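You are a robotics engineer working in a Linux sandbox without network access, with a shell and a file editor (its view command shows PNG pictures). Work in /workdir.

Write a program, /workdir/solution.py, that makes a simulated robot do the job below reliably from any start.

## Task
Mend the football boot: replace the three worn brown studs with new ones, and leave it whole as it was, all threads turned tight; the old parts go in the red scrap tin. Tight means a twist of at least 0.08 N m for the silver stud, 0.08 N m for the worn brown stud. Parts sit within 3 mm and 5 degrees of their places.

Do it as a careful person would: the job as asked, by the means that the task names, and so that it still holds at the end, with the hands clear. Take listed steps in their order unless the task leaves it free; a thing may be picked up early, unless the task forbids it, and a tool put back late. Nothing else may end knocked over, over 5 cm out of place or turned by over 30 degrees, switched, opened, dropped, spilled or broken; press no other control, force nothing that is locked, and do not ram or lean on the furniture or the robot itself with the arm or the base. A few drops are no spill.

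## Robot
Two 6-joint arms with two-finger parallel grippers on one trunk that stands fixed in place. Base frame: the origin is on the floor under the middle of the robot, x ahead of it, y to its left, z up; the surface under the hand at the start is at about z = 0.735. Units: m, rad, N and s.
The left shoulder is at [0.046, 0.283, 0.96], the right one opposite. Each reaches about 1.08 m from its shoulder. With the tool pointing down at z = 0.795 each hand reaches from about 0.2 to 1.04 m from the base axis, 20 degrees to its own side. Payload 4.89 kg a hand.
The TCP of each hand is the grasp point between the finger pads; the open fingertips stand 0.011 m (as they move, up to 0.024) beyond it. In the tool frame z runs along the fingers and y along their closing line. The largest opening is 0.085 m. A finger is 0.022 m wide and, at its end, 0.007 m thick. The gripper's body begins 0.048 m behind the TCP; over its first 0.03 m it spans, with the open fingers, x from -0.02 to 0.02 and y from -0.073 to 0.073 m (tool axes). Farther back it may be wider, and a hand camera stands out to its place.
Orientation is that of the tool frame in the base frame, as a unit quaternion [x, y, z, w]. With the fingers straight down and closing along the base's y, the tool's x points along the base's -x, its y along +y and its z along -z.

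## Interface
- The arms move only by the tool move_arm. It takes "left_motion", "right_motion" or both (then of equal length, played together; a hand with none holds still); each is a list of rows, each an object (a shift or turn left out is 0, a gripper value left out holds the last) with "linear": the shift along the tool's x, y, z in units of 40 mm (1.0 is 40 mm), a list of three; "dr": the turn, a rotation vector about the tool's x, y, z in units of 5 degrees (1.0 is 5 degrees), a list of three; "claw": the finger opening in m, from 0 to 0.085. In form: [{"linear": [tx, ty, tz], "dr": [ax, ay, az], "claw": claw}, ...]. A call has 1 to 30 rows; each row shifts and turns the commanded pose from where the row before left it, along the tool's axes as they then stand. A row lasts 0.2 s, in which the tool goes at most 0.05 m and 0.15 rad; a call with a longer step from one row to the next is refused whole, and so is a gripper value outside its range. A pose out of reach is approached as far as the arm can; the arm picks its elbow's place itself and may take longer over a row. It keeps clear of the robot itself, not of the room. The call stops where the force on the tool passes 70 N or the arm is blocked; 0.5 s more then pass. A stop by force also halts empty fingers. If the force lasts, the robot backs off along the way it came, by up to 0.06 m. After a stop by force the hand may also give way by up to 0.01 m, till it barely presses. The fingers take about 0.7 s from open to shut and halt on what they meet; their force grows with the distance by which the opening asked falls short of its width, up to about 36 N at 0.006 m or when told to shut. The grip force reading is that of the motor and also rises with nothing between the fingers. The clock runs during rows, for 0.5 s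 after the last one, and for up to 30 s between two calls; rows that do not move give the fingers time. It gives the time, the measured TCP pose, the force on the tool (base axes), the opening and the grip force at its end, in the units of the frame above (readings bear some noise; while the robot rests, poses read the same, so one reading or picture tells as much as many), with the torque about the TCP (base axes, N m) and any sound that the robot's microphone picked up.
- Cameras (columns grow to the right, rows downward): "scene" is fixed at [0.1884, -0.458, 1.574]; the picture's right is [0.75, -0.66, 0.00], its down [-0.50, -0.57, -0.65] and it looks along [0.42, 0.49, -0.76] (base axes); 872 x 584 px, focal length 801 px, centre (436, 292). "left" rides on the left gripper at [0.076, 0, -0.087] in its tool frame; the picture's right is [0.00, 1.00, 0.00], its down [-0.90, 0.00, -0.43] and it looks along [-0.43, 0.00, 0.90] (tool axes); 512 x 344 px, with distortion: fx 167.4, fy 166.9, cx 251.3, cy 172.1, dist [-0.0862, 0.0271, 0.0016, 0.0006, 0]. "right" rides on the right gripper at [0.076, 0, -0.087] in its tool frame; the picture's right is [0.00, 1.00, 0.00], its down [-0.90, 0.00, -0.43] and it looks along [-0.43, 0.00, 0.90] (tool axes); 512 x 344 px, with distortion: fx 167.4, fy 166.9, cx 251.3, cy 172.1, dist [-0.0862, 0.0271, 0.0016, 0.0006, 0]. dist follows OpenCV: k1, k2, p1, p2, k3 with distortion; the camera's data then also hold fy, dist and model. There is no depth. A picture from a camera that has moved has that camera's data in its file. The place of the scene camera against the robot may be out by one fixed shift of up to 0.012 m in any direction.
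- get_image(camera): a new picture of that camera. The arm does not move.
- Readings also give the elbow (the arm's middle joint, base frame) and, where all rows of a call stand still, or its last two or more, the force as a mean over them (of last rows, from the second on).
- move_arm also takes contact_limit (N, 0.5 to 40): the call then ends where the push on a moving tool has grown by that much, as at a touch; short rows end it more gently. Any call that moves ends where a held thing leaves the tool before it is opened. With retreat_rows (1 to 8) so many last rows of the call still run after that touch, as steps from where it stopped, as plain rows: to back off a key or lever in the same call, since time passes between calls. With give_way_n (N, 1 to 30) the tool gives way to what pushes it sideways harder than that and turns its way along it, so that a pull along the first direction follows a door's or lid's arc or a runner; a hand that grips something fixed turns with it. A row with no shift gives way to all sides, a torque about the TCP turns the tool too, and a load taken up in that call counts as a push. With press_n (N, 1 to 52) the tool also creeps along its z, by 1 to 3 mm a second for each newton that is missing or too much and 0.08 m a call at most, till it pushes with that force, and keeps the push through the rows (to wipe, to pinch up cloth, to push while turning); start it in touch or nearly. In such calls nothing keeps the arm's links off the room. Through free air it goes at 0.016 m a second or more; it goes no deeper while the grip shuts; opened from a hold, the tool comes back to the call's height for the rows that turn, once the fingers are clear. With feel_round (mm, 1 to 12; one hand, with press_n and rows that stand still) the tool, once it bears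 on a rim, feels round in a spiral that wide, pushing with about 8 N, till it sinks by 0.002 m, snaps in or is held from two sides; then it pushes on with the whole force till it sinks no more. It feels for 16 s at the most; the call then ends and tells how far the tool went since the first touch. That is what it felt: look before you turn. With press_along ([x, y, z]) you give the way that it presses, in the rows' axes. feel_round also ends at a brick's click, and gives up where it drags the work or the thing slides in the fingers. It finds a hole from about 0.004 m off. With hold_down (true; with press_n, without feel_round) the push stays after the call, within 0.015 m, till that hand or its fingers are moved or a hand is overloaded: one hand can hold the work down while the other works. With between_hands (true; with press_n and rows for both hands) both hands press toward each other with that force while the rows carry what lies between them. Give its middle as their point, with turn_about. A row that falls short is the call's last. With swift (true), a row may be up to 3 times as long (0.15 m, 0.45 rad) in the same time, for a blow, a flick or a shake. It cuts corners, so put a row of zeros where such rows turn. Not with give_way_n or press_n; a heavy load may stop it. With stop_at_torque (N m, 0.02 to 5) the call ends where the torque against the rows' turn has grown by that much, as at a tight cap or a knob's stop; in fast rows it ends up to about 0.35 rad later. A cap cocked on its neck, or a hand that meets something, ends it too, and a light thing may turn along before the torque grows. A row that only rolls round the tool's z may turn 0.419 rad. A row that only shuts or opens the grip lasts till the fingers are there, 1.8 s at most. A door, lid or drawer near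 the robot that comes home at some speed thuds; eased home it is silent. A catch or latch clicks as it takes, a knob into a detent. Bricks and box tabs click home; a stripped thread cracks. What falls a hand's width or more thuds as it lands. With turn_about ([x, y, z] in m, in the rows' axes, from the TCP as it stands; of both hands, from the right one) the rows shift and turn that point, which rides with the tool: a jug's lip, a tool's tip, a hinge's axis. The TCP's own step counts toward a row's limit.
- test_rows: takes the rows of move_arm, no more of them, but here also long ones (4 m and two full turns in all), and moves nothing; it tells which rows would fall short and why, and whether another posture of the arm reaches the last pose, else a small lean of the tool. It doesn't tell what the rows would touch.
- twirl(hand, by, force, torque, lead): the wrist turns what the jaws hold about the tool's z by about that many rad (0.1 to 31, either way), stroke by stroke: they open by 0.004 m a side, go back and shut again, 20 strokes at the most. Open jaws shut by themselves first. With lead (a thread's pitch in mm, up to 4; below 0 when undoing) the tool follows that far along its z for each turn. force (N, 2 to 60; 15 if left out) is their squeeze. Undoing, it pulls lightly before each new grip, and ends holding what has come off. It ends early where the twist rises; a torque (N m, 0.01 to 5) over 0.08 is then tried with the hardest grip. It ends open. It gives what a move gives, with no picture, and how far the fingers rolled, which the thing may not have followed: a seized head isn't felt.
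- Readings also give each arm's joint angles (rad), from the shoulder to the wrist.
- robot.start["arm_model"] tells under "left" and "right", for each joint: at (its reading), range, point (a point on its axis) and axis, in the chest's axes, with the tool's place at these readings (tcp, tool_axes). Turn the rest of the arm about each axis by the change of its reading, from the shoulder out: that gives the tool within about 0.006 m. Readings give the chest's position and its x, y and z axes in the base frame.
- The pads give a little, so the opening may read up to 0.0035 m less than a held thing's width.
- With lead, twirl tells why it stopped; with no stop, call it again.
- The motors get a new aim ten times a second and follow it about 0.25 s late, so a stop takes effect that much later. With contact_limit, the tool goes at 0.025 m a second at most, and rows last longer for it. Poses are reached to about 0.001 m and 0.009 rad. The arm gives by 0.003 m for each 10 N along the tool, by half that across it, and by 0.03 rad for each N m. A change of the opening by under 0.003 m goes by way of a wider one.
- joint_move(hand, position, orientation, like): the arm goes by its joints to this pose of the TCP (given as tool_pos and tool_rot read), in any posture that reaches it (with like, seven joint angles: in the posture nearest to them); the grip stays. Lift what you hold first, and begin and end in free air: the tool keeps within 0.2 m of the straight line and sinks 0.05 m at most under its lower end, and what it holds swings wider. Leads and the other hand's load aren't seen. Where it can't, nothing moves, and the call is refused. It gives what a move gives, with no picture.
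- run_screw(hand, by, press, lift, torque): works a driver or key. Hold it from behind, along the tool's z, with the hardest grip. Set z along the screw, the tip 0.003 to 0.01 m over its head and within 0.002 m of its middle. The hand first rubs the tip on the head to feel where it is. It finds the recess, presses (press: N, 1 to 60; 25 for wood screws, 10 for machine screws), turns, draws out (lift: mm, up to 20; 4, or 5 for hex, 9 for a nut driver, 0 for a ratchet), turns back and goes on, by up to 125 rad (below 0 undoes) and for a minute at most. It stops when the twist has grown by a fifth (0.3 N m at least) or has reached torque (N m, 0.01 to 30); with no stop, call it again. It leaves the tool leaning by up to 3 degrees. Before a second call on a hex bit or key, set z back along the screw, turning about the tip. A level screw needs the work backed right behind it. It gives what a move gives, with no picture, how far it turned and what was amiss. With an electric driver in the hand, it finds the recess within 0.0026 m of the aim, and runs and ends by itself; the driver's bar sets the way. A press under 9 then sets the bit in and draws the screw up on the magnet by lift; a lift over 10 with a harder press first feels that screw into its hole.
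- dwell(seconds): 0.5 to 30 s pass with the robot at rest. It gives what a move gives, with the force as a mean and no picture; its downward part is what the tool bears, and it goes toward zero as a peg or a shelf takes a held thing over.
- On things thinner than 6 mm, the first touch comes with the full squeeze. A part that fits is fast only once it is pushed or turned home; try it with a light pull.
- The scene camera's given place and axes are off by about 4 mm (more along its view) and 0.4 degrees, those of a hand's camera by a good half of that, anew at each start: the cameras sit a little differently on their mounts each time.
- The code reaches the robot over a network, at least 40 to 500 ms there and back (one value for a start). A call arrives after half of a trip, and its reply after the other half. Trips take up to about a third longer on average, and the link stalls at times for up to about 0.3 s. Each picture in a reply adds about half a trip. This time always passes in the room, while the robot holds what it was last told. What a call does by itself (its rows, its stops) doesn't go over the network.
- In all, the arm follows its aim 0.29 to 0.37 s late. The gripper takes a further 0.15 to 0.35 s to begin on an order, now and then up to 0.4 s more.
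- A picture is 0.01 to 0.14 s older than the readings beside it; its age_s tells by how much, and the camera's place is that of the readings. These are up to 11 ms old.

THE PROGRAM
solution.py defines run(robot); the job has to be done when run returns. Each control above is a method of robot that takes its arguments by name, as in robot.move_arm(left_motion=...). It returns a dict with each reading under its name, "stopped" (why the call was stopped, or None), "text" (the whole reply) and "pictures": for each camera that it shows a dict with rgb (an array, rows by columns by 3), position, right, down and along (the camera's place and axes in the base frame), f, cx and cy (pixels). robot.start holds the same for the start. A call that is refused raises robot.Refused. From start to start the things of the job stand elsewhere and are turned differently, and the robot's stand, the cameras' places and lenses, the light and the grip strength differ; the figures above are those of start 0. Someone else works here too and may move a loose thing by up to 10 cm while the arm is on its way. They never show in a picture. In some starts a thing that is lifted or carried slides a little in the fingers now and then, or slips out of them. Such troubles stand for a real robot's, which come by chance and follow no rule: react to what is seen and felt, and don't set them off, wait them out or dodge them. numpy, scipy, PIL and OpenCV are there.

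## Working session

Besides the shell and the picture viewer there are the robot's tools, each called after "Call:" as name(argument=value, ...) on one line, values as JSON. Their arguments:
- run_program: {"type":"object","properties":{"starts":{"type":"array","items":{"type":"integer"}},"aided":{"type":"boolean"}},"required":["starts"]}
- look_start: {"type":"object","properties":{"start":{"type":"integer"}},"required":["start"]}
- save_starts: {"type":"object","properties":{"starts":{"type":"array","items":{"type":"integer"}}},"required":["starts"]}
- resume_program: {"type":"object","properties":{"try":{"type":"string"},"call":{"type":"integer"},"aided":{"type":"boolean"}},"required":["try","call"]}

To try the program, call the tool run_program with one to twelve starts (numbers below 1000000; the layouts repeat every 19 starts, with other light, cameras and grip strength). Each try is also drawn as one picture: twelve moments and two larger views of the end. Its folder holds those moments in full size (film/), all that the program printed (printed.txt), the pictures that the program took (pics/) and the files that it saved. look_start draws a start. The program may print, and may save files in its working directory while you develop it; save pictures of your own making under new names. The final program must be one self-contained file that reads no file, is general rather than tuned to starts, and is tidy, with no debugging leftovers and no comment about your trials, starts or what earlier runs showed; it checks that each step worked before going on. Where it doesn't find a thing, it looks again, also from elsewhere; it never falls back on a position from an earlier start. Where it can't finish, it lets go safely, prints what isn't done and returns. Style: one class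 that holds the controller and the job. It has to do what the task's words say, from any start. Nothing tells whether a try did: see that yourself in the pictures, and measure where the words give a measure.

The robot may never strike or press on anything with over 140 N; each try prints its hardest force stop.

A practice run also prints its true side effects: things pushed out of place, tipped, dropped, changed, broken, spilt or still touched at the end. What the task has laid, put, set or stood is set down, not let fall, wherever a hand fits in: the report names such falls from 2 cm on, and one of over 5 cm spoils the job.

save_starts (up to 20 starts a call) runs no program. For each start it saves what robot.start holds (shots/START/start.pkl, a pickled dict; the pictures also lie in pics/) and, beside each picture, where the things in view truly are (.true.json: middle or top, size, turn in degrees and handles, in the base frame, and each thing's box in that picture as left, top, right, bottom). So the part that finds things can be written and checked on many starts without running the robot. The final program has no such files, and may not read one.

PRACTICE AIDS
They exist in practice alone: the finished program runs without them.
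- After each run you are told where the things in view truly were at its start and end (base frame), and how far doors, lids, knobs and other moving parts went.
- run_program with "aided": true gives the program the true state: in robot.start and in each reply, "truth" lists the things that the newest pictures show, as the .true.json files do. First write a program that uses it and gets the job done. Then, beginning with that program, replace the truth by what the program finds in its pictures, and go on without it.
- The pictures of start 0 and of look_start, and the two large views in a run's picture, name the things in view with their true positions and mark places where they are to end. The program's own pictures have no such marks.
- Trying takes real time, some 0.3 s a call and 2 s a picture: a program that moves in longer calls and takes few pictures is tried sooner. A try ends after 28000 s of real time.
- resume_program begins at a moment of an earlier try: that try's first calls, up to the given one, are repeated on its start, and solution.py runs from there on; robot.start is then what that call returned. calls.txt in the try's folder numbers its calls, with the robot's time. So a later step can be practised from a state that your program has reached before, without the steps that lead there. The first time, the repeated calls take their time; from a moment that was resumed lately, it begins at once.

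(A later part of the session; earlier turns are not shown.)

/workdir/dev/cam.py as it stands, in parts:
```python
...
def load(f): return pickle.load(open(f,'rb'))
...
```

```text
TRUTH [{'name': 'silver stud', 'centre': [0.721, -0.085, 0.746], 'size': [0.018, 0.016, 0.022], 'yaw': 131.0, 'tilt': 0, 'foot_top_z': [0.735, 0.757]}, {'name': 'silver stud', 'centre': [0.849, 0.048, 0.853], 'size': [0.018, 0.016, 0.022], 'yaw': -90.0, 'tilt': 0, 'foot_top_z': [0.842, 0.864]}, {'name': 'silver stud', 'centre': [0.799, -0.074, 0.853], 'size': [0.018, 0.016, 0.022], 'yaw': -90.0, 'tilt': 0, 'foot_top_z': [0.842, 0.864]}, {'name': 'silver stud', 'centre': [0.908, -0.066, 0.746], 'size': [0.018, 0.016, 0.022], 'yaw': 132.0, 'tilt': 0, 'foot_top_z': [0.735, 0.757]}, {'name': 'silver stud', 'centre': [0.758, 0.164, 0.746], 'size': [0.018, 0.016, 0.022], 'yaw': 85.0, 'tilt': 0, 'foot_top_z': [0.735, 0.757]}, {'name': 'silver stud', 'centre': [0.856, -0.13, 0.853], 'size': [0.018, 0.016, 0.022], 'yaw': -90.0, 'tilt': 0, 'foot_top_z': [0.842, 0.864]}, {'name': 'worn brown stud', 'centre': [0.807, 0.048, 0.849], 'size': [0.018, 0.016, 0.016], 'yaw': -90.0, 'tilt': 0, 'foot_top_z': [0.842, 0.857]}, {'name': 'worn brown stud', 'centre': [0.857, -0.074, 0.849], 'size': [0.018, 0.016, 0.016], 'yaw': -90.0, 'tilt': 0, 'foot_top_z': [0.842, 0.857]}, {'name': 'worn brown stud', 'centre': [0.806, -0.13, 0.849], 'size': [0.018, 0.016, 0.016], 'yaw': -90.0, 'tilt': 0, 'foot_top_z': [0.842, 0.857]}, {'name': 'scrap tin', 'top': [0.845, -0.209, 0.739], 'size': [0.074, 0.104], 'yaw': 71.0}, {'name': 'red scrap tin', 'centre': [0.845, -0.209, 0.749], 'size': [0.08, 0.11, 0.028], 'yaw': 71.0, 'tilt': 0, 'foot_top_z': [0.735, 0.763]}, {'name': 'stud holder', 'centre': [0.758, 0.125, 0.745], 'size': [0.044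, 0.14, 0.02], 'yaw': -53.0, 'tilt': 0, 'foot_top_z': [0.735, 0.755]}, {'name': 'leaflet', 'centre': [1.097, -0.119, 0.868], 'size': [0.42, 0.193, 0.265], 'yaw': -94.0, 'tilt': 0, 'foot_top_z': [0.735, 1.0]}, {'name': 'red lace', 'centre': [0.819, 0.313, 0.745], 'corners': [[0.724, 0.299, 0.737], [0.895, 0.252, 0.737], [0.931, 0.3, 0.737], [0.79, 0.423, 0.817]], 'top_z': 0.818}, {'name': 'red lace tip', 'centre': [0.815, 0.322, 0.738], 'size': [0.006, 0.007, 0.03], 'yaw': -91.0, 'tilt': 90, 'foot_top_z': [0.735, 0.741]}]

start 32: the program ran to its end; ended at 32 s after 15 calls; force stops 0; side effects: none; picture: runs/013_start32/film.png
truly, at the start (base frame, m): silver stud middle [0.64, 0.219, 0.746], turned -112.0 degrees; silver stud middle [0.749, 0.048, 0.853], turned -90.0 degrees; silver stud middle [0.699, -0.074, 0.853], turned -90.0 degrees; silver stud middle [0.67, 0.094, 0.743], turned 156.0 degrees; silver stud middle [0.839, -0.14, 0.746], turned -7.0 degrees; silver stud middle [0.756, -0.13, 0.853], turned -90.0 degrees; worn brown stud middle [0.707, 0.048, 0.849], turned -90.0 degrees; worn brown stud middle [0.757, -0.074, 0.849], turned -90.0 degrees; worn brown stud middle [0.706, -0.13, 0.849], turned -90.0 degrees; scrap tin top [0.619, -0.124, 0.739], turned 134.0 degrees; red lace middle [0.719, 0.313, 0.745]; red lace tip middle [0.715, 0.322, 0.738], turned -91.0 degrees; red scrap tin middle [0.619, -0.124, 0.749], turned 134.0 degrees; stud holder middle [0.728, 0.142, 0.745], turned -90.0 degrees
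truly, at the end (base frame, m): silver stud middle [0.64, 0.219, 0.746], turned -112.0 degrees; silver stud middle [0.749, 0.048, 0.853], turned -90.0 degrees; silver stud middle [0.699, -0.074, 0.853], turned -90.0 degrees; silver stud middle [0.67, 0.094, 0.743], turned 156.0 degrees; silver stud middle [0.839, -0.14, 0.746], turned -7.0 degrees; silver stud middle [0.756, -0.13, 0.853], turned -90.0 degrees; worn brown stud middle [0.707, 0.048, 0.849], turned -90.0 degrees; worn brown stud middle [0.757, -0.074, 0.849], turned -90.0 degrees; worn brown stud middle [0.706, -0.13, 0.849], turned -90.0 degrees; scrap tin top [0.619, -0.124, 0.739], turned 134.0 degrees; red scrap tin middle [0.619, -0.124, 0.749], turned 134.0 degrees; stud holder middle [0.728, 0.142, 0.745], turned -90.0 degrees; leaflet middle [1.024, -0.131, 0.868], turned -89.0 degrees; red lace middle [0.719, 0.313, 0.745]; red lace tip middle [0.715, 0.322, 0.738], turned -91.0 degrees
4 -0.16 -0.19] roll 2.35 2.349 0.0  []
mv right 22.3 [ 0.728 -0.05   0.93 ] err [ 0.   0.4 -0.5] [ 0.33 -0.08 -0.14] roll 0.8 0.799 0.0  []
mv right 26.7 [ 0.728 -0.05   0.93 ] err [ 0.  -1.2 -0.1] [-0.06  0.1   0.13] roll -0.8 -0.799 0.0  []
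mv right 31.1 [ 0.728 -0.05   0.93 ] err [ 0.1 -0.5 -0.3] [-0.09  0.14  0.01] roll -2.35 -2.349 0.0  []
TRUTH [{'name': 'silver stud', 'centre': [0.64, 0.219, 0.746], 'size': [0.018, 0.016, 0.022], 'yaw': -112.0, 'tilt': 0, 'foot_top_z': [0.735, 0.757]}, {'name': 'silver stud', 'centre': [0.749, 0.048, 0.853], 'size': [0.018, 0.016, 0.022], 'yaw': -90.0, 'tilt': 0, 'foot_top_z': [0.842, 0.864]}, {'name': 'silver stud', 'centre': [0.699, -0.074, 0.853], 'size': [0.018, 0.016, 0.022], 'yaw': -90.0, 'tilt': 0, 'foot_top_z': [0.842, 0.864]}, {'name': 'silver stud', 'centre': [0.67, 0.094, 0.743], 'size': [0.018, 0.016, 0.022], 'yaw': 156.0, 'tilt': 90, 'foot_top_z': [0.735, 0.751]}, {'name': 'silver stud', 'centre': [0.839, -0.14, 0.746], 'size': [0.018, 0.016, 0.022], 'yaw': -7.0, 'tilt': 0, 'foot_top_z': [0.735, 0.757]}, {'name': 'silver stud', 'centre': [0.756, -0.13, 0.853], 'size': [0.018, 0.016, 0.022], 'yaw': -90.0, 'tilt': 0, 'foot_top_z': [0.842, 0.864]}, {'name': 'worn brown stud', 'centre': [0.707, 0.048, 0.849], 'size': [0.018, 0.016, 0.016], 'yaw': -90.0, 'tilt': 0, 'foot_top_z': [0.842, 0.857]}, {'name': 'worn brown stud', 'centre': [0.757, -0.074, 0.849], 'size': [0.018, 0.016, 0.016], 'yaw': -90.0, 'tilt': 0, 'foot_top_z': [0.842, 0.857]}, {'name': 'worn brown stud', 'centre': [0.706, -0.13, 0.849], 'size': [0.018, 0.016, 0.016], 'yaw': -90.0, 'tilt': 0, 'foot_top_z': [0.842, 0.857]}, {'name': 'scrap tin', 'top': [0.619, -0.124, 0.739], 'size': [0.074, 0.104], 'yaw': 134.0}, {'name': 'red scrap tin', 'centre': [0.619, -0.124, 0.749], 'size': [0.08, 0.11, 0.028], 'yaw': 134.0, 'tilt': 0, 'foot_top_z': [0.735, 0.763]}, {'name': 'stud holder', 'centre': [0.728, 0.142, 0.745], 'size': [0.044, 0.14, 0.02], 'yaw': -90.0, 'tilt': 0, 'foot_top_z': [0.735, 0.755]}, {'name':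 'leaflet', 'centre': [1.024, -0.131, 0.868], 'size': [0.42, 0.193, 0.265], 'yaw': -89.0, 'tilt': 0, 'foot_top_z': [0.735, 1.0]}, {'name': 'red lace', 'centre': [0.719, 0.313, 0.745], 'corners': [[0.624, 0.299, 0.737], [0.795, 0.252, 0.737], [0.831, 0.299, 0.737], [0.69, 0.423, 0.817]], 'top_z': 0.818}, {'name': 'red lace tip', 'centre': [0.715, 0.322, 0.738], 'size': [0.006, 0.007, 0.03], 'yaw': -91.0, 'tilt': 90, 'foot_top_z': [0.735, 0.741]}]

start 35: the program ran to its end; ended at 24 s after 15 calls; force stops 0; side effects: none; picture: runs/013_start35/film.png
truly, at the start (base frame, m): silver stud middle [0.614, -0.003, 0.746], turned -155.0 degrees; silver stud middle [0.599, -0.152, 0.853], turned -90.0 degrees; silver stud middle [0.549, -0.274, 0.853], turned -90.0 degrees; silver stud middle [0.673, -0.005, 0.746], turned 129.0 degrees; silver stud middle [0.597, -0.097, 0.746], turned -4.0 degrees; silver stud middle [0.606, -0.33, 0.853], turned -90.0 degrees; worn brown stud middle [0.557, -0.152, 0.849], turned -90.0 degrees; worn brown stud middle [0.607, -0.274, 0.849], turned -90.0 degrees; worn brown stud middle [0.556, -0.33, 0.849], turned -90.0 degrees; scrap tin top [0.482, -0.322, 0.739], turned -156.0 degrees; red scrap tin middle [0.482, -0.322, 0.749], turned -156.0 degrees; red lace middle [0.57, 0.112, 0.745]; stud holder middle [0.578, -0.058, 0.745], turned -90.0 degrees; red lace tip middle [0.565, 0.122, 0.738], turned -91.0 degrees; leaflet middle [0.823, -0.268, 0.868], turned -77.0 degrees
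truly, at the end (base frame, m): silver stud middle [0.614, -0.003, 0.746], turned -155.0 degrees; silver stud middle [0.599, -0.152, 0.853], turned -90.0 degrees; silver stud middle [0.549, -0.274, 0.853], turned -90.0 degrees; silver stud middle [0.673, -0.005, 0.746], turned 129.0 degrees; silver stud middle [0.597, -0.097, 0.746], turned -4.0 degrees; silver stud middle [0.606, -0.33, 0.853], turned -90.0 degrees; worn brown stud middle [0.557, -0.152, 0.849], turned -90.0 degrees; worn brown stud middle [0.607, -0.274, 0.849], turned -90.0 degrees; worn brown stud middle [0.556, -0.33, 0.849], turned -90.0 degrees; scrap tin top [0.482, -0.322, 0.739], turned -156.0 degrees; red scrap tin middle [0.482, -0.322, 0.749], turned -156.0 degrees; leaflet middle [0.823, -0.268, 0.868], turned -77.0 degrees; stud holder middle [0.578, -0.058, 0.745], turned -90.0 degrees; red lace middle [0.57, 0.112, 0.745]; red lace tip middle [0.565, 0.122, 0.738], turned -91.0 degrees
ll 2.35 2.354 0.0001  []
mv right 16.9 [ 0.578 -0.25   0.93 ] err [ 0.1 -0.9  1. ] [-0.15 -0.07 -0.04] roll 0.8 0.796 0.0001  []
mv right 20.2 [ 0.578 -0.25   0.93 ] err [-0.2 -0.7  0. ] [ 0.1  -0.21 -0.  ] roll -0.8 -0.803 0.0001  []
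mv right 23.5 [ 0.578 -0.25   0.93 ] err [0.6 0.8 0.1] [-0.07  0.15  0.08] roll -2.35 -2.347 0.0001  []
TRUTH [{'name': 'silver stud', 'centre': [0.614, -0.003, 0.746], 'size': [0.018, 0.016, 0.022], 'yaw': -155.0, 'tilt': 0, 'foot_top_z': [0.735, 0.757]}, {'name': 'silver stud', 'centre': [0.599, -0.152, 0.853], 'size': [0.018, 0.016, 0.022], 'yaw': -90.0, 'tilt': 0, 'foot_top_z': [0.842, 0.864]}, {'name': 'silver stud', 'centre': [0.549, -0.274, 0.853], 'size': [0.018, 0.016, 0.022], 'yaw': -90.0, 'tilt': 0, 'foot_top_z': [0.842, 0.864]}, {'name': 'silver stud', 'centre': [0.673, -0.005, 0.746], 'size': [0.018, 0.016, 0.022], 'yaw': 129.0, 'tilt': 0, 'foot_top_z': [0.735, 0.757]}, {'name': 'silver stud', 'centre': [0.597, -0.097, 0.746], 'size': [0.018, 0.016, 0.022], 'yaw': -4.0, 'tilt': 0, 'foot_top_z': [0.735, 0.757]}, {'name': 'silver stud', 'centre': [0.606, -0.33, 0.853], 'size': [0.018, 0.016, 0.022], 'yaw': -90.0, 'tilt': 0, 'foot_top_z': [0.842, 0.864]}, {'name': 'worn brown stud', 'centre': [0.557, -0.152, 0.849], 'size': [0.018, 0.016, 0.016], 'yaw': -90.0, 'tilt': 0, 'foot_top_z': [0.842, 0.857]}, {'name': 'worn brown stud', 'centre': [0.607, -0.274, 0.849], 'size': [0.018, 0.016, 0.016], 'yaw': -90.0, 'tilt': 0, 'foot_top_z': [0.842, 0.857]}, {'name': 'worn brown stud', 'centre': [0.556, -0.33, 0.849], 'size': [0.018, 0.016, 0.016], 'yaw': -90.0, 'tilt': 0, 'foot_top_z': [0.842, 0.857]}, {'name': 'scrap tin', 'top': [0.482, -0.322, 0.739], 'size': [0.074, 0.104], 'yaw': -156.0}, {'name': 'red scrap tin', 'centre': [0.482, -0.322, 0.749], 'size': [0.08, 0.11, 0.028], 'yaw': -156.0, 'tilt': 0, 'foot_top_z': [0.735, 0.763]}, {'name': 'leaflet', 'centre': [0.823, -0.268, 0.868], 'size': [0.42, 0.193, 0.265], 'yaw': -77.0, 'tilt': 0, 'foot_top_z': [0.735, 1.0]},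 {'name': 'stud holder', 'centre': [0.578, -0.058, 0.745], 'size': [0.044, 0.14, 0.02], 'yaw': -90.0, 'tilt': 0, 'foot_top_z': [0.735, 0.755]}, {'name': 'red lace', 'centre': [0.57, 0.112, 0.745], 'corners': [[0.474, 0.099, 0.737], [0.645, 0.052, 0.737], [0.681, 0.099, 0.737], [0.54, 0.223, 0.817]], 'top_z': 0.818}, {'name': 'red lace tip', 'centre': [0.565, 0.122, 0.738], 'size': [0.006, 0.007, 0.03], 'yaw': -91.0, 'tilt': 90, 'foot_top_z': [0.735, 0.741]}]
```

```bash
cd /workdir; ls runs; grep -h TOUCH runs/*/printed.txt; grep -l leant runs/*/printed.txt
```

```text
002_start1
003_start0
004_start0
005_start0
006_start0
007_start0
008_start0
009_start0
010_start0
011_start0
012_start11
013_start19
013_start20
013_start22
013_start24
013_start25
013_start28
013_start29
013_start31
013_start32
013_start35
TOUCH [ 0.5786 -0.0161  0.8681]
TOUCH [ 0.6277 -0.0658  0.8678]
TOUCH [ 0.7777 -0.1153  0.8679]
TOUCH [ 0.6784 -0.0653  0.8679]
TOUCH [ 0.6781 -0.0652  0.8679]
TOUCH [ 0.5776 -0.0148  0.868 ]
TOUCH [ 0.5776 -0.0163  0.8678]
TOUCH [ 0.8284 -0.0159  0.8682]
TOUCH [ 0.7277 -0.015   0.8679]
TOUCH [ 0.5779 -0.2152  0.868 ]
runs/012_start11/printed.txt
```

```bash
cd /workdir; ls; ls dev runs; cat dev/core0.py; cat dev/e8.py; cat dev/cam.py; cat dev/mont.py
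```

```text
dev
pics
runs
shots
solution.py
start0
dev:
cam.py
core0.py
e1.py
e2.py
e3.py
e4.py
e5.py
e6.py
e7.py
e8.py
lib.py
m.png
mont.py
sheet.py
sheet0.png
sheet1.png
sheet2.png
sheet3.png
sheet4.png
zoom.png
zoom.py
zoom2.png

runs:
002_start1
003_start0
004_start0
005_start0
006_start0
007_start0
008_start0
009_start0
010_start0
011_start0
012_start11
013_start19
013_start20
013_start22
013_start24
013_start25
013_start28
013_start29
013_start31
013_start32
013_start35
import numpy as np, cv2, pickle, time, os
from types import SimpleNamespace as Record
from scipy.spatial.transform import Rotation
np.set_printoptions(precision=4, suppress=True, linewidth=160)
UP=np.array([0.,0,1]); DOWN=np.diag([-1.,1,-1])
def rot(v): return Rotation.from_rotvec(v).as_matrix()
def unit(v): return v/np.linalg.norm(v,axis=-1,keepdims=True)
def wrap(a): return (a+np.pi)%(2*np.pi)-np.pi
def upright(yaw): return rot(UP*yaw)@DOWN
class Core:
    def __init__(self,robot):
        self.robot=robot; self.state=dict(robot.start); self.truth=robot.start.get('truth'); self.n=0
        self.aim={h:self.pose(h) for h in ('left','right')}
        self.arms={h:self.measure_arm(robot.start['arm_model'][h]) for h in self.aim}
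    def measure_arm(self,model):
        chest=np.array(self.state['chest position']); axes=np.array(self.state['chest axes']).T
        point=np.array(model['point'])@axes.T+chest; axis=np.array(model['axis'])@axes.T
        tcp=axes@model['tcp']+chest; tool=axes@np.array(model['tool_axes']).T
        side=axis[1]
        def span(a,b): return np.linalg.norm(np.cross(a-b,side))
        length=(tcp-point[5])@tool[:,2]; wrist=tcp-length*tool[:,2]
        arm=Record(base=point[0],offset=(wrist-point[0])@side,upper=span(point[1],point[3]),fore=span(point[3],point[4]),
                   link=span(point[5],wrist),length=length,sense=np.sign(axis[6]@tool[:,2]),zero=0.0,limit=model['range'][6][1])
        arm.zero=model['at'][6]-self.posture(arm,tcp,tool).roll
        return arm
    def posture(self,arm,p,R):
        z=R[...,2]; wrist=p-arm.length*z; d=wrist-arm.base
        radius=np.sqrt(np.maximum(d[...,0]**2+d[...,1]**2-arm.offset**2,1e-6))
        az=np.arctan2(d[...,1],d[...,0])-np.arctan2(arm.offset,radius)
        side=np.stack([-np.sin(az),np.cos(az),0*az],-1)
        link=unit(np.cross(z,side)); knee=wrist-arm.link*link
        reach=np.linalg.norm(knee-arm.offset*side-arm.base,axis=-1)
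        roll=wrap(arm.zero+arm.sense*np.arctan2((link*R[...,1]).sum(-1),-(link*R[...,0]).sum(-1)))
        return Record(spare=arm.upper+arm.fore-reach,roll=roll,wrist=wrist,knee=knee,side=side)
    def pose(self,h): return np.array(self.state[h+'_tool_pos']),Rotation.from_quat(self.state[h+'_tool_rot']).as_matrix()
    def take(self,r):
        self.state.update(r)
        if r.get('truth'): self.truth=r['truth']
        return r
    def path(self,h,p,R,step=0.045,turn=0.14):
        p0,R0=self.aim[h]; arm=self.arms[h]
        swing=np.cross(R0[:,2],R[:,2]); s=np.linalg.norm(swing)
        swing=swing/max(s,1e-9)*np.arctan2(s,R0[:,2]@R[:,2])
        twist=Rotation.from_matrix((rot(swing)@R0).T@R).as_rotvec()[2]
        want=arm.sense*(self.posture(arm,p,R).roll-self.state[h+'_joint angles'][6])
        twist=want+wrap(twist-want)
        n=max(1,int(np.ceil(max(np.linalg.norm(p-p0)/step,np.hypot(np.linalg.norm(swing),twist)/turn))))
        return [(p0+(p-p0)*t,rot(swing*t)@R0@rot(UP*twist*t)) for t in np.arange(1,n+1)/n]
    def follow(self,h,poses,claw=None,**kw):
        for i in range(0,len(poses),30):
            rows=[]; p0,R0=self.aim[h]
            for p,R in poses[i:i+30]:
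                rows.append({'linear':(R0.T@(p-p0)/0.04).tolist(),'dr':(Rotation.from_matrix(R0.T@R).as_rotvec(degrees=True)/5).tolist()})
                p0,R0=p,R
            if claw is not None: rows[0]['claw']=claw
            r=self.take(self.robot.move_arm(**{h+'_motion':rows},**kw))
            self.aim[h]=(p0,R0)
            e=self.pose(h)[0]-p0; er=Rotation.from_matrix(R0.T@self.pose(h)[1]).as_rotvec(degrees=True)
            print('mv',h,r['time'],p0,'err',(e*1000).round(1),er.round(2),'roll',round(float(self.posture(self.arms[h],p0,R0).roll),2),r[h+'_joint angles'][6],r[h+'_finger_gap'],r['stopped'] or '',[l for l in r['text'].split('\n') if not l.startswith(('left_','right_','chest','time','stopped','right joints','left joints'))],flush=True)
            if r['stopped'] or np.linalg.norm(e)>0.004:
                self.aim[h]=self.pose(h); return r
        return r
    def move(self,h,p,R=None,claw=None,step=0.045,**kw):
        return self.follow(h,self.path(h,np.array(p,float),self.aim[h][1] if R is None else R,step),claw,**kw)
    def pic(self,cam,name):
        r=self.take(self.robot.get_image(camera=cam)); p=r['pictures'][cam]
        pickle.dump({'pic':dict(p),'r':{k:v for k,v in self.state.items() if k not in('pictures','text')}},open(f'{name}.pkl','wb'))
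        cv2.imwrite(f'{name}.png',p['rgb'][:,:,::-1])
        return p
    def things(self,name): return [x for x in self.truth if x['name']==name]
def run(robot):
    b=Core(robot); D=np.radians
    T=list(b.truth)
    pickle.dump({'truth':T,'start':{k:v for k,v in robot.start.items()}},open('start.pkl','wb'))
    br=np.array([t['centre'] for t in b.things('worn brown stud')])
    c=np.array([br[:,0].min()+0.022,br[:,1].min()+0.08,0])
    b.move('left',[0.40,0.30,1.25],upright(0),claw=0.0)
    b.pic('scene','s0')
    h='right'; arm=b.arms[h]
    def rolled(p,q): 
        R=upright(0); return R@rot(UP*arm.sense*(q-b.posture(arm,np.array(p),R).roll))
    p=c+[0,0,1.02]; b.move(h,p,upright(0),claw=0.0); b.pic(h,'w0')
    p=c+[0,0.035,0.885]; b.move(h,p,upright(0))
    b.move(h,p-[0,0,0.025],step=0.002,contact_limit=2)
    print('TOUCH',b.pose(h)[0])
    p=c+[0,0,0.93]
    b.move(h,p)
    for k,q in enumerate([2.35,0.8,-0.8,-2.35]):
        b.move(h,p,rolled(p,q)); b.pic(h,f'v{k}')
    print('TRUTH',b.truth)
    pickle.dump(b.truth,open('truth.pkl','wb'))
import numpy as np, cv2, pickle
from scipy.spatial.transform import Rotation
def load(f): return pickle.load(open(f,'rb'))
def project(c,P):
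    d=np.asarray(P)-c['position']; z=d@c['along']; x=d@c['right']/z; y=d@c['down']/z
    if 'dist' in c:
        k1,k2,p1,p2,k3=c['dist']; r=x*x+y*y; g=1+k1*r+k2*r*r+k3*r**3
        x,y=x*g+2*p1*x*y+p2*(r+2*x*x),y*g+p1*(r+2*y*y)+2*p2*x*y
    return np.stack([c['cx']+c['f']*x,c['cy']+c.get('fy',c['f'])*y],-1)
def rect(c,o,a,b,ra,rb,res,grid=0.01,gain=1):
    A,B=np.meshgrid(np.arange(*ra,res),np.arange(*rb,res))
    uv=project(c,o+A[...,None]*a+B[...,None]*b).astype(np.float32)
    im=cv2.remap(c['rgb'][:,:,::-1],uv[...,0],uv[...,1],cv2.INTER_CUBIC)
    im=np.clip(255*(im/255.)**gain,0,255).astype(np.uint8).copy()
    if grid:
        ov=im.copy()
        for v in np.arange(np.ceil(ra[0]/grid-1e-6),ra[1]/grid):
            x=int(round((v*grid-ra[0])/res)); cv2.line(ov,(x,0),(x,im.shape[0]),(0,255,255) if v%5==0 else (255,255,0),1)
            if v%2==0: cv2.putText(im,str(int(round(v*grid*1000))),(x-8,12),0,.35,(0,0,255),1);cv2.putText(ov,str(int(round(v*grid*1000))),(x-8,12),0,.35,(0,0,255),1)
        for v in np.arange(np.ceil(rb[0]/grid-1e-6),rb[1]/grid):
            y=int(round((v*grid-rb[0])/res)); cv2.line(ov,(0,y),(im.shape[1],y),(0,255,255) if v%5==0 else (255,255,0),1)
            if v%2==0: cv2.putText(im,str(int(round(v*grid*1000))),(0,y+4),0,.35,(0,0,255),1);cv2.putText(ov,str(int(round(v*grid*1000))),(0,y+4),0,.35,(0,0,255),1)
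        im=cv2.addWeighted(im,.75,ov,.25,0)
    return im
import sys,cv2,numpy as np
# usage: mont.py out scale cols [crop x0,y0,x1,y1] files
out,sc,cols=sys.argv[1],float(sys.argv[2]),int(sys.argv[3]); fs=sys.argv[4:]; crop=None
if ',' in fs[0]: crop=[int(x) for x in fs[0].split(',')]; fs=fs[1:]
ims=[]
for f in fs:
    im=cv2.imread(f)
    if crop: im=im[crop[1]:crop[3],crop[0]:crop[2]]
    im=cv2.resize(im,None,fx=sc,fy=sc,interpolation=cv2.INTER_CUBIC if sc>=1 else cv2.INTER_AREA)
    if ims and im.shape!=ims[0].shape: im=cv2.resize(im,ims[0].shape[1::-1])
    cv2.putText(im,f.split('/')[-1][:-4],(3,14),0,.5,(255,255,255),1); ims.append(im)
while len(ims)%cols: ims.append(np.zeros_like(ims[0]))
cv2.imwrite(out,np.vstack([np.hstack(ims[i:i+cols]) for i in range(0,len(ims),cols)]))
```

```bash
cd /workdir; python3 dev/mont.py dev/m.png 1 3 runs/013_start19/{w0,v0,v1,v2,v3,s0}.png runs/013_start24/{w0,v0,v1,v2,v3,s0}.png; ls runs/013_start19; cat runs/013_start19/printed.txt | cut -c1-400
```

```text
calls.txt
film
film.png
pics
printed.txt
s0.pkl
s0.png
solution.py
start.pkl
truth.pkl
v0.pkl
v0.png
v1.pkl
v1.png
v2.pkl
v2.png
v3.pkl
v3.png
w0.pkl
w0.png
mv left 2.2 [0.4  0.3  1.25] err [-1.3 -0.4 -0.5] [0.23 0.   0.  ] roll -0.04 -0.042 0.0  []
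mv right 5.6 [ 0.578 -0.05   1.02 ] err [-0.4 -0.  -0.9] [-0.11 -0.    0.  ] roll 0.41 0.408 0.0  []
mv right 7.3 [ 0.578 -0.015  0.885] err [-0.4 -1.5  1.2] [-0.11 -0.    0.  ] roll 0.46 0.457 0.0  []
mv right 10.3 [ 0.578 -0.015  0.86 ] err [ 0.6 -1.1  8.1] [-0.11 -0.    0.  ] roll 0.46 0.456 0.0 stopped in row 12 (right hand): the force on the tool changed by as much as was asked; the commanded pose now lies on the row's line, as far along as the tool got []
TOUCH [ 0.5786 -0.0161  0.8681]
mv right 12.3 [ 0.578 -0.05   0.93 ] err [-1.7 -0.4 -1.5] [0. 0. 0.] roll 0.41 0.408 0.0  []
mv right 15.8 [ 0.578 -0.05   0.93 ] err [-0.5  1.3 -0.7] [0.   0.   0.08] roll 2.35 2.354 0.0  []
mv right 19.2 [ 0.578 -0.05   0.93 ] err [-0.3  0.5 -0.5] [-0.11  0.02 -0.09] roll 0.8 0.799 0.0  []
mv right 22.5 [ 0.578 -0.05   0.93 ] err [-0.4  1.   0.4] [-0.19 -0.13 -0.11] roll -0.8 -0.801 0.0  []
mv right 25.8 [ 0.578 -0.05   0.93 ] err [-0.   1.1 -1.1] [-0.13 -0.09  0.28] roll -2.35 -2.344 0.0  []
TRUTH [{'name': 'silver stud', 'centre': [0.519, 0.054, 0.746], 'size': [0.018, 0.016, 0.022], 'yaw': -129.0, 'tilt': 0, 'foot_top_z': [0.735, 0.757]}, {'name': 'silver stud', 'centre': [0.599, 0.048, 0.853], 'size': [0.018, 0.016, 0.022], 'yaw': -90.0, 'tilt': 0, 'foot_top_z': [0.842, 0.864]}, {'name': 'silver stud', 'centre': [0.549, -0.074, 0.853], 'size': [0.018, 0.016, 0.022], 'yaw': -90.0, '
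```

View /workdir/dev/m.png

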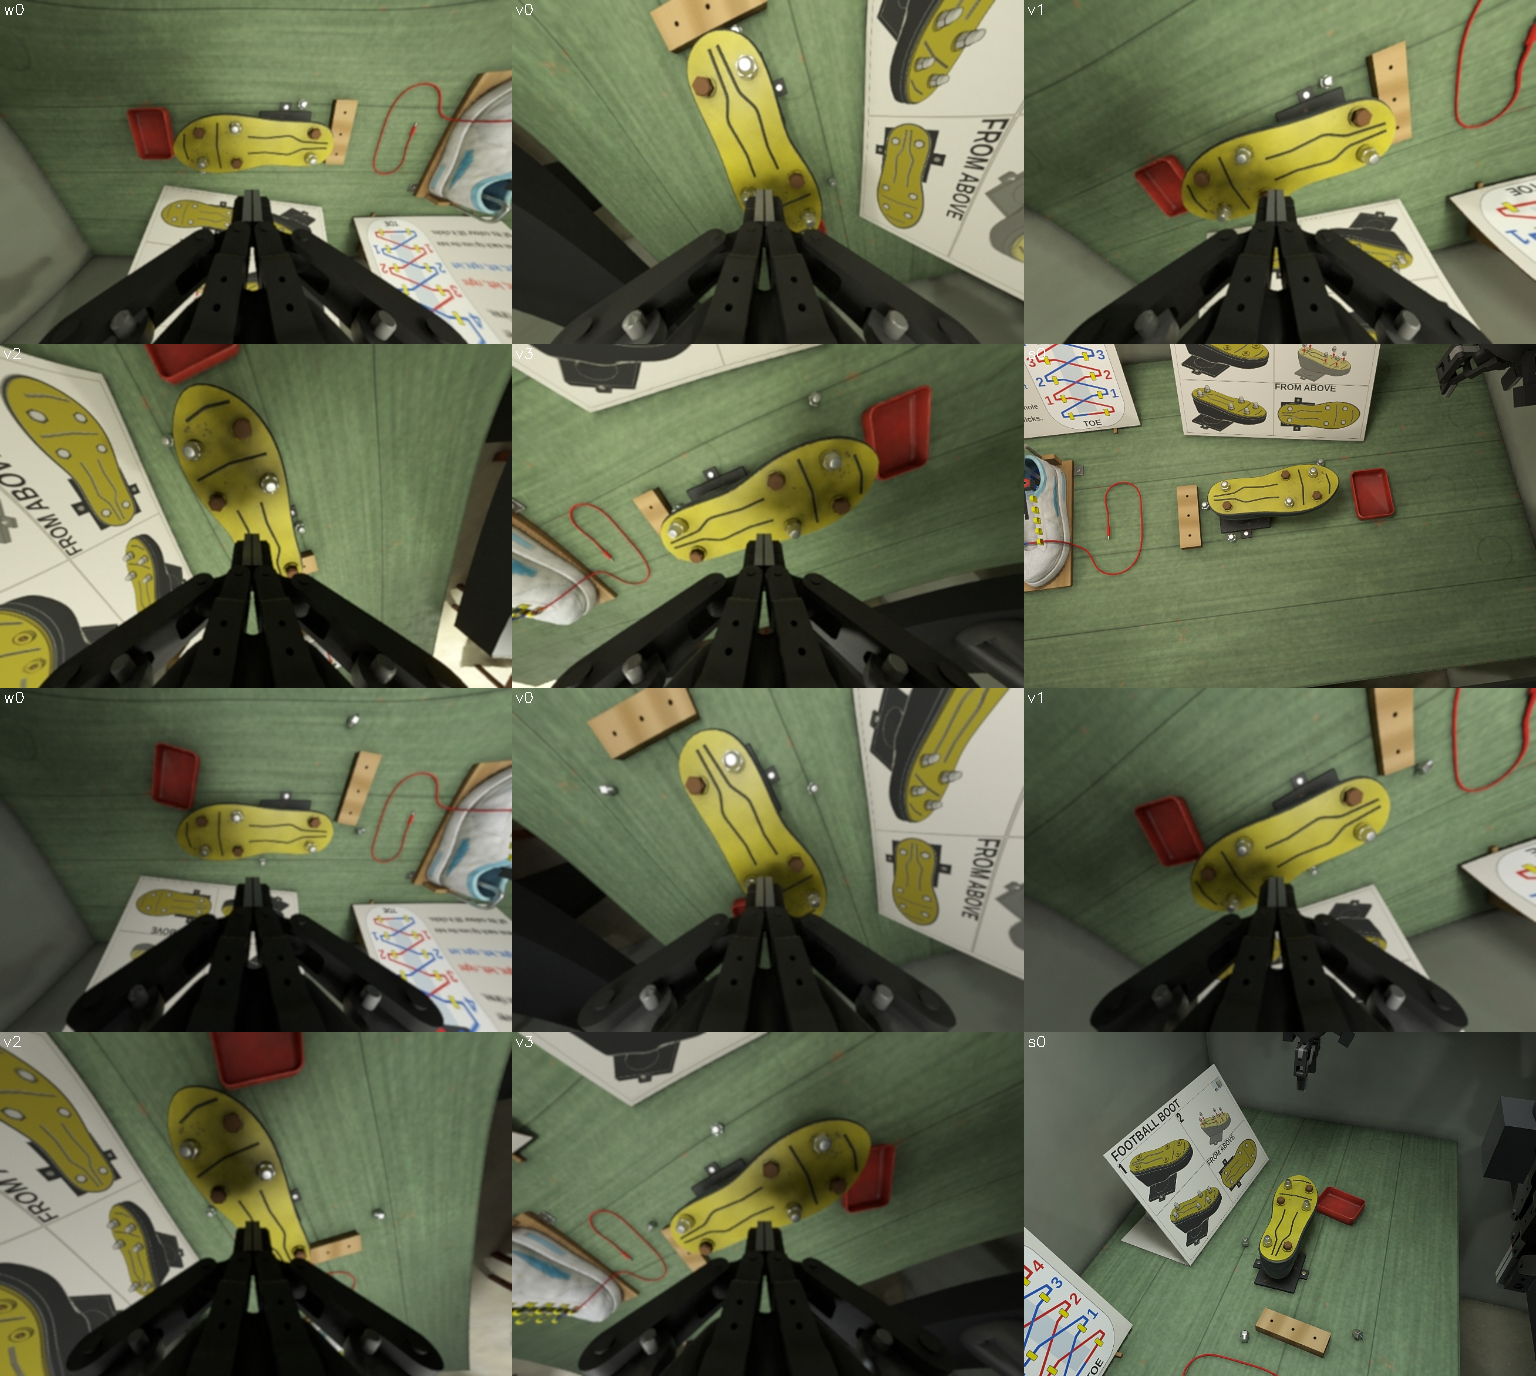

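```bash
cd /workdir; python3 dev/mont.py dev/m.png 0.75 5 $(for s in 20 22 25 28 29 31 32 35; do echo runs/013_start$s/{w0,v0,v2,v3,s0}.png; done); cat > dev/lay.py <<'E'
import json,glob,numpy as np
for s in range(19):
    T={}
    for c in ('scene','left','right'):
        j=json.load(open(f'shots/{s}/pics/000_{c}.true.json'))
        L=j if isinstance(j,list) else j.get('things',j)
        for t in L:
            T[(t['name'],tuple(t.get('centre',t.get('top',[0]))))]=t
    br=np.array([k[1] for k in T if k[0]=='worn brown stud'])
    c=np.array([br[:,0].min()+0.022,br[:,1].min()+0.08])
    print(s,'boot',c.round(3),end=' | ')
    for k,t in T.items():
        if k[0]=='silver stud' and k[1][2]<0.8: print('S(%d,%d t%d)'%(*((np.array(k[1][:2])-c)*1000).round(),t['tilt']),end=' ')
    for k,t in T.items():
        if 'tin' in k[0] or 'holder' in k[0]: print(k[0][-6:]+'(%d,%d y%d)'%(*((np.array(k[1][:2])-c)*1000).round(),t['yaw']),end=' ')
    print()
    if s==0: print(sorted(set(k[0] for k in T)))
E
python3 dev/lay.py
```

```text
0 boot [ 0.578 -0.05 ] | S(-59,104 t0) S(21,156 t0) S(91,-113 t0) ap tin(0,-213 y-90) holder(0,192 y-90) ap tin(0,-213 y-90) 
['lacing chart', 'leaflet', 'red lace', 'red lace tip', 'red scrap tin', 'scrap tin', 'silver stud', 'stud holder', 'worn brown stud']
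1 boot [ 0.628 -0.1  ] | S(-139,116 t0) S(28,146 t0) S(-78,239 t0) ap tin(-102,-36 y-37) holder(0,192 y-90) ap tin(-102,-36 y-37) 
2 boot [ 0.578 -0.05 ] | S(-90,85 t0) S(110,30 t0) S(114,-41 t0) ap tin(-10,-170 y-14) holder(0,192 y-90) ap tin(-10,-170 y-14) 
3 boot [ 0.778 -0.15 ] | S(-113,88 t0) S(-100,-64 t0) S(-134,14 t0) ap tin(0,-213 y-90) ap tin(0,-213 y-90) holder(0,192 y-90) 
4 boot [ 0.678 -0.05 ] | S(-84,211 t0) S(111,-67 t0) S(94,180 t0) ap tin(7,-157 y111) holder(0,192 y-90) ap tin(7,-157 y111) 
5 boot [ 0.678 -0.1  ] | S(-188,185 t108) S(100,26 t0) S(21,250 t90) ap tin(-88,-152 y-106) holder(-67,217 y-98) ap tin(-88,-152 y-106) 
6 boot [ 0.678 -0.1  ] | S(-143,53 t0) S(-77,43 t0) S(-48,234 t0) ap tin(28,-166 y122) ap tin(28,-166 y122) holder(0,192 y-90) 
7 boot [ 0.628 -0.1  ] | S(-21,251 t0) S(-132,45 t0) S(-91,63 t0) ap tin(-114,-59 y-146) holder(0,192 y-90) ap tin(-114,-59 y-146) 
8 boot [ 0.578 -0.05 ] | S(86,67 t0) S(-21,264 t0) S(-79,15 t0) ap tin(0,-213 y-90) holder(0,192 y-90) ap tin(0,-213 y-90) 
9 boot [ 0.578 -0.05 ] | S(-100,-35 t0) S(-75,228 t0) S(82,91 t0) ap tin(0,-213 y-90) holder(0,192 y-90) ap tin(0,-213 y-90) 
10 boot [ 0.578 -0.05 ] | S(92,159 t0) S(112,209 t0) S(-62,148 t0) ap tin(0,-213 y-90) holder(0,192 y-90) ap tin(0,-213 y-90) 
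11 boot [ 0.578 -0.05 ] | S(108,0 t0) S(-94,176 t0) S(-120,-3 t0) ap tin(0,-213 y-90) holder(0,192 y-90) ap tin(0,-213 y-90) 
12 boot [ 0.828 -0.05 ] | S(-107,-35 t0) S(80,-16 t0) S(-70,214 t0) ap tin(17,-159 y71) holder(-70,174 y-53) 
13 boot [ 0.728 -0.05 ] | S(-88,269 t0) S(-58,144 t90) S(111,-90 t0) ap tin(-109,-74 y134) holder(0,192 y-90) ap tin(-109,-74 y134) 
14 boot [ 0.728 -0.05 ] | S(-86,-67 t0) S(66,145 t0) S(-117,-12 t0) ap tin(-2,-166 y52) holder(0,192 y-90) ap tin(-2,-166 y52) 
15 boot [ 0.678 -0.15 ] | S(-93,-31 t0) S(97,273 t0) S(79,134 t0) ap tin(2,-141 y-142) holder(0,192 y-90) ap tin(2,-141 y-142) 
16 boot [ 0.578 -0.25 ] | S(36,247 t0) S(95,245 t0) S(19,153 t0) ap tin(-96,-72 y-156) holder(0,192 y-90) ap tin(-96,-72 y-156) 
17 boot [ 0.778 -0.05 ] | S(-36,149 t0) S(105,22 t0) S(-124,85 t0) ap tin(-3,-157 y125) holder(0,192 y-90) 
18 boot [ 0.628 -0.1  ] | S(102,56 t0) S(121,-32 t0) S(-10,246 t0) ap tin(23,-154 y95) ap tin(23,-154 y95) holder(0,192 y-90) 
```

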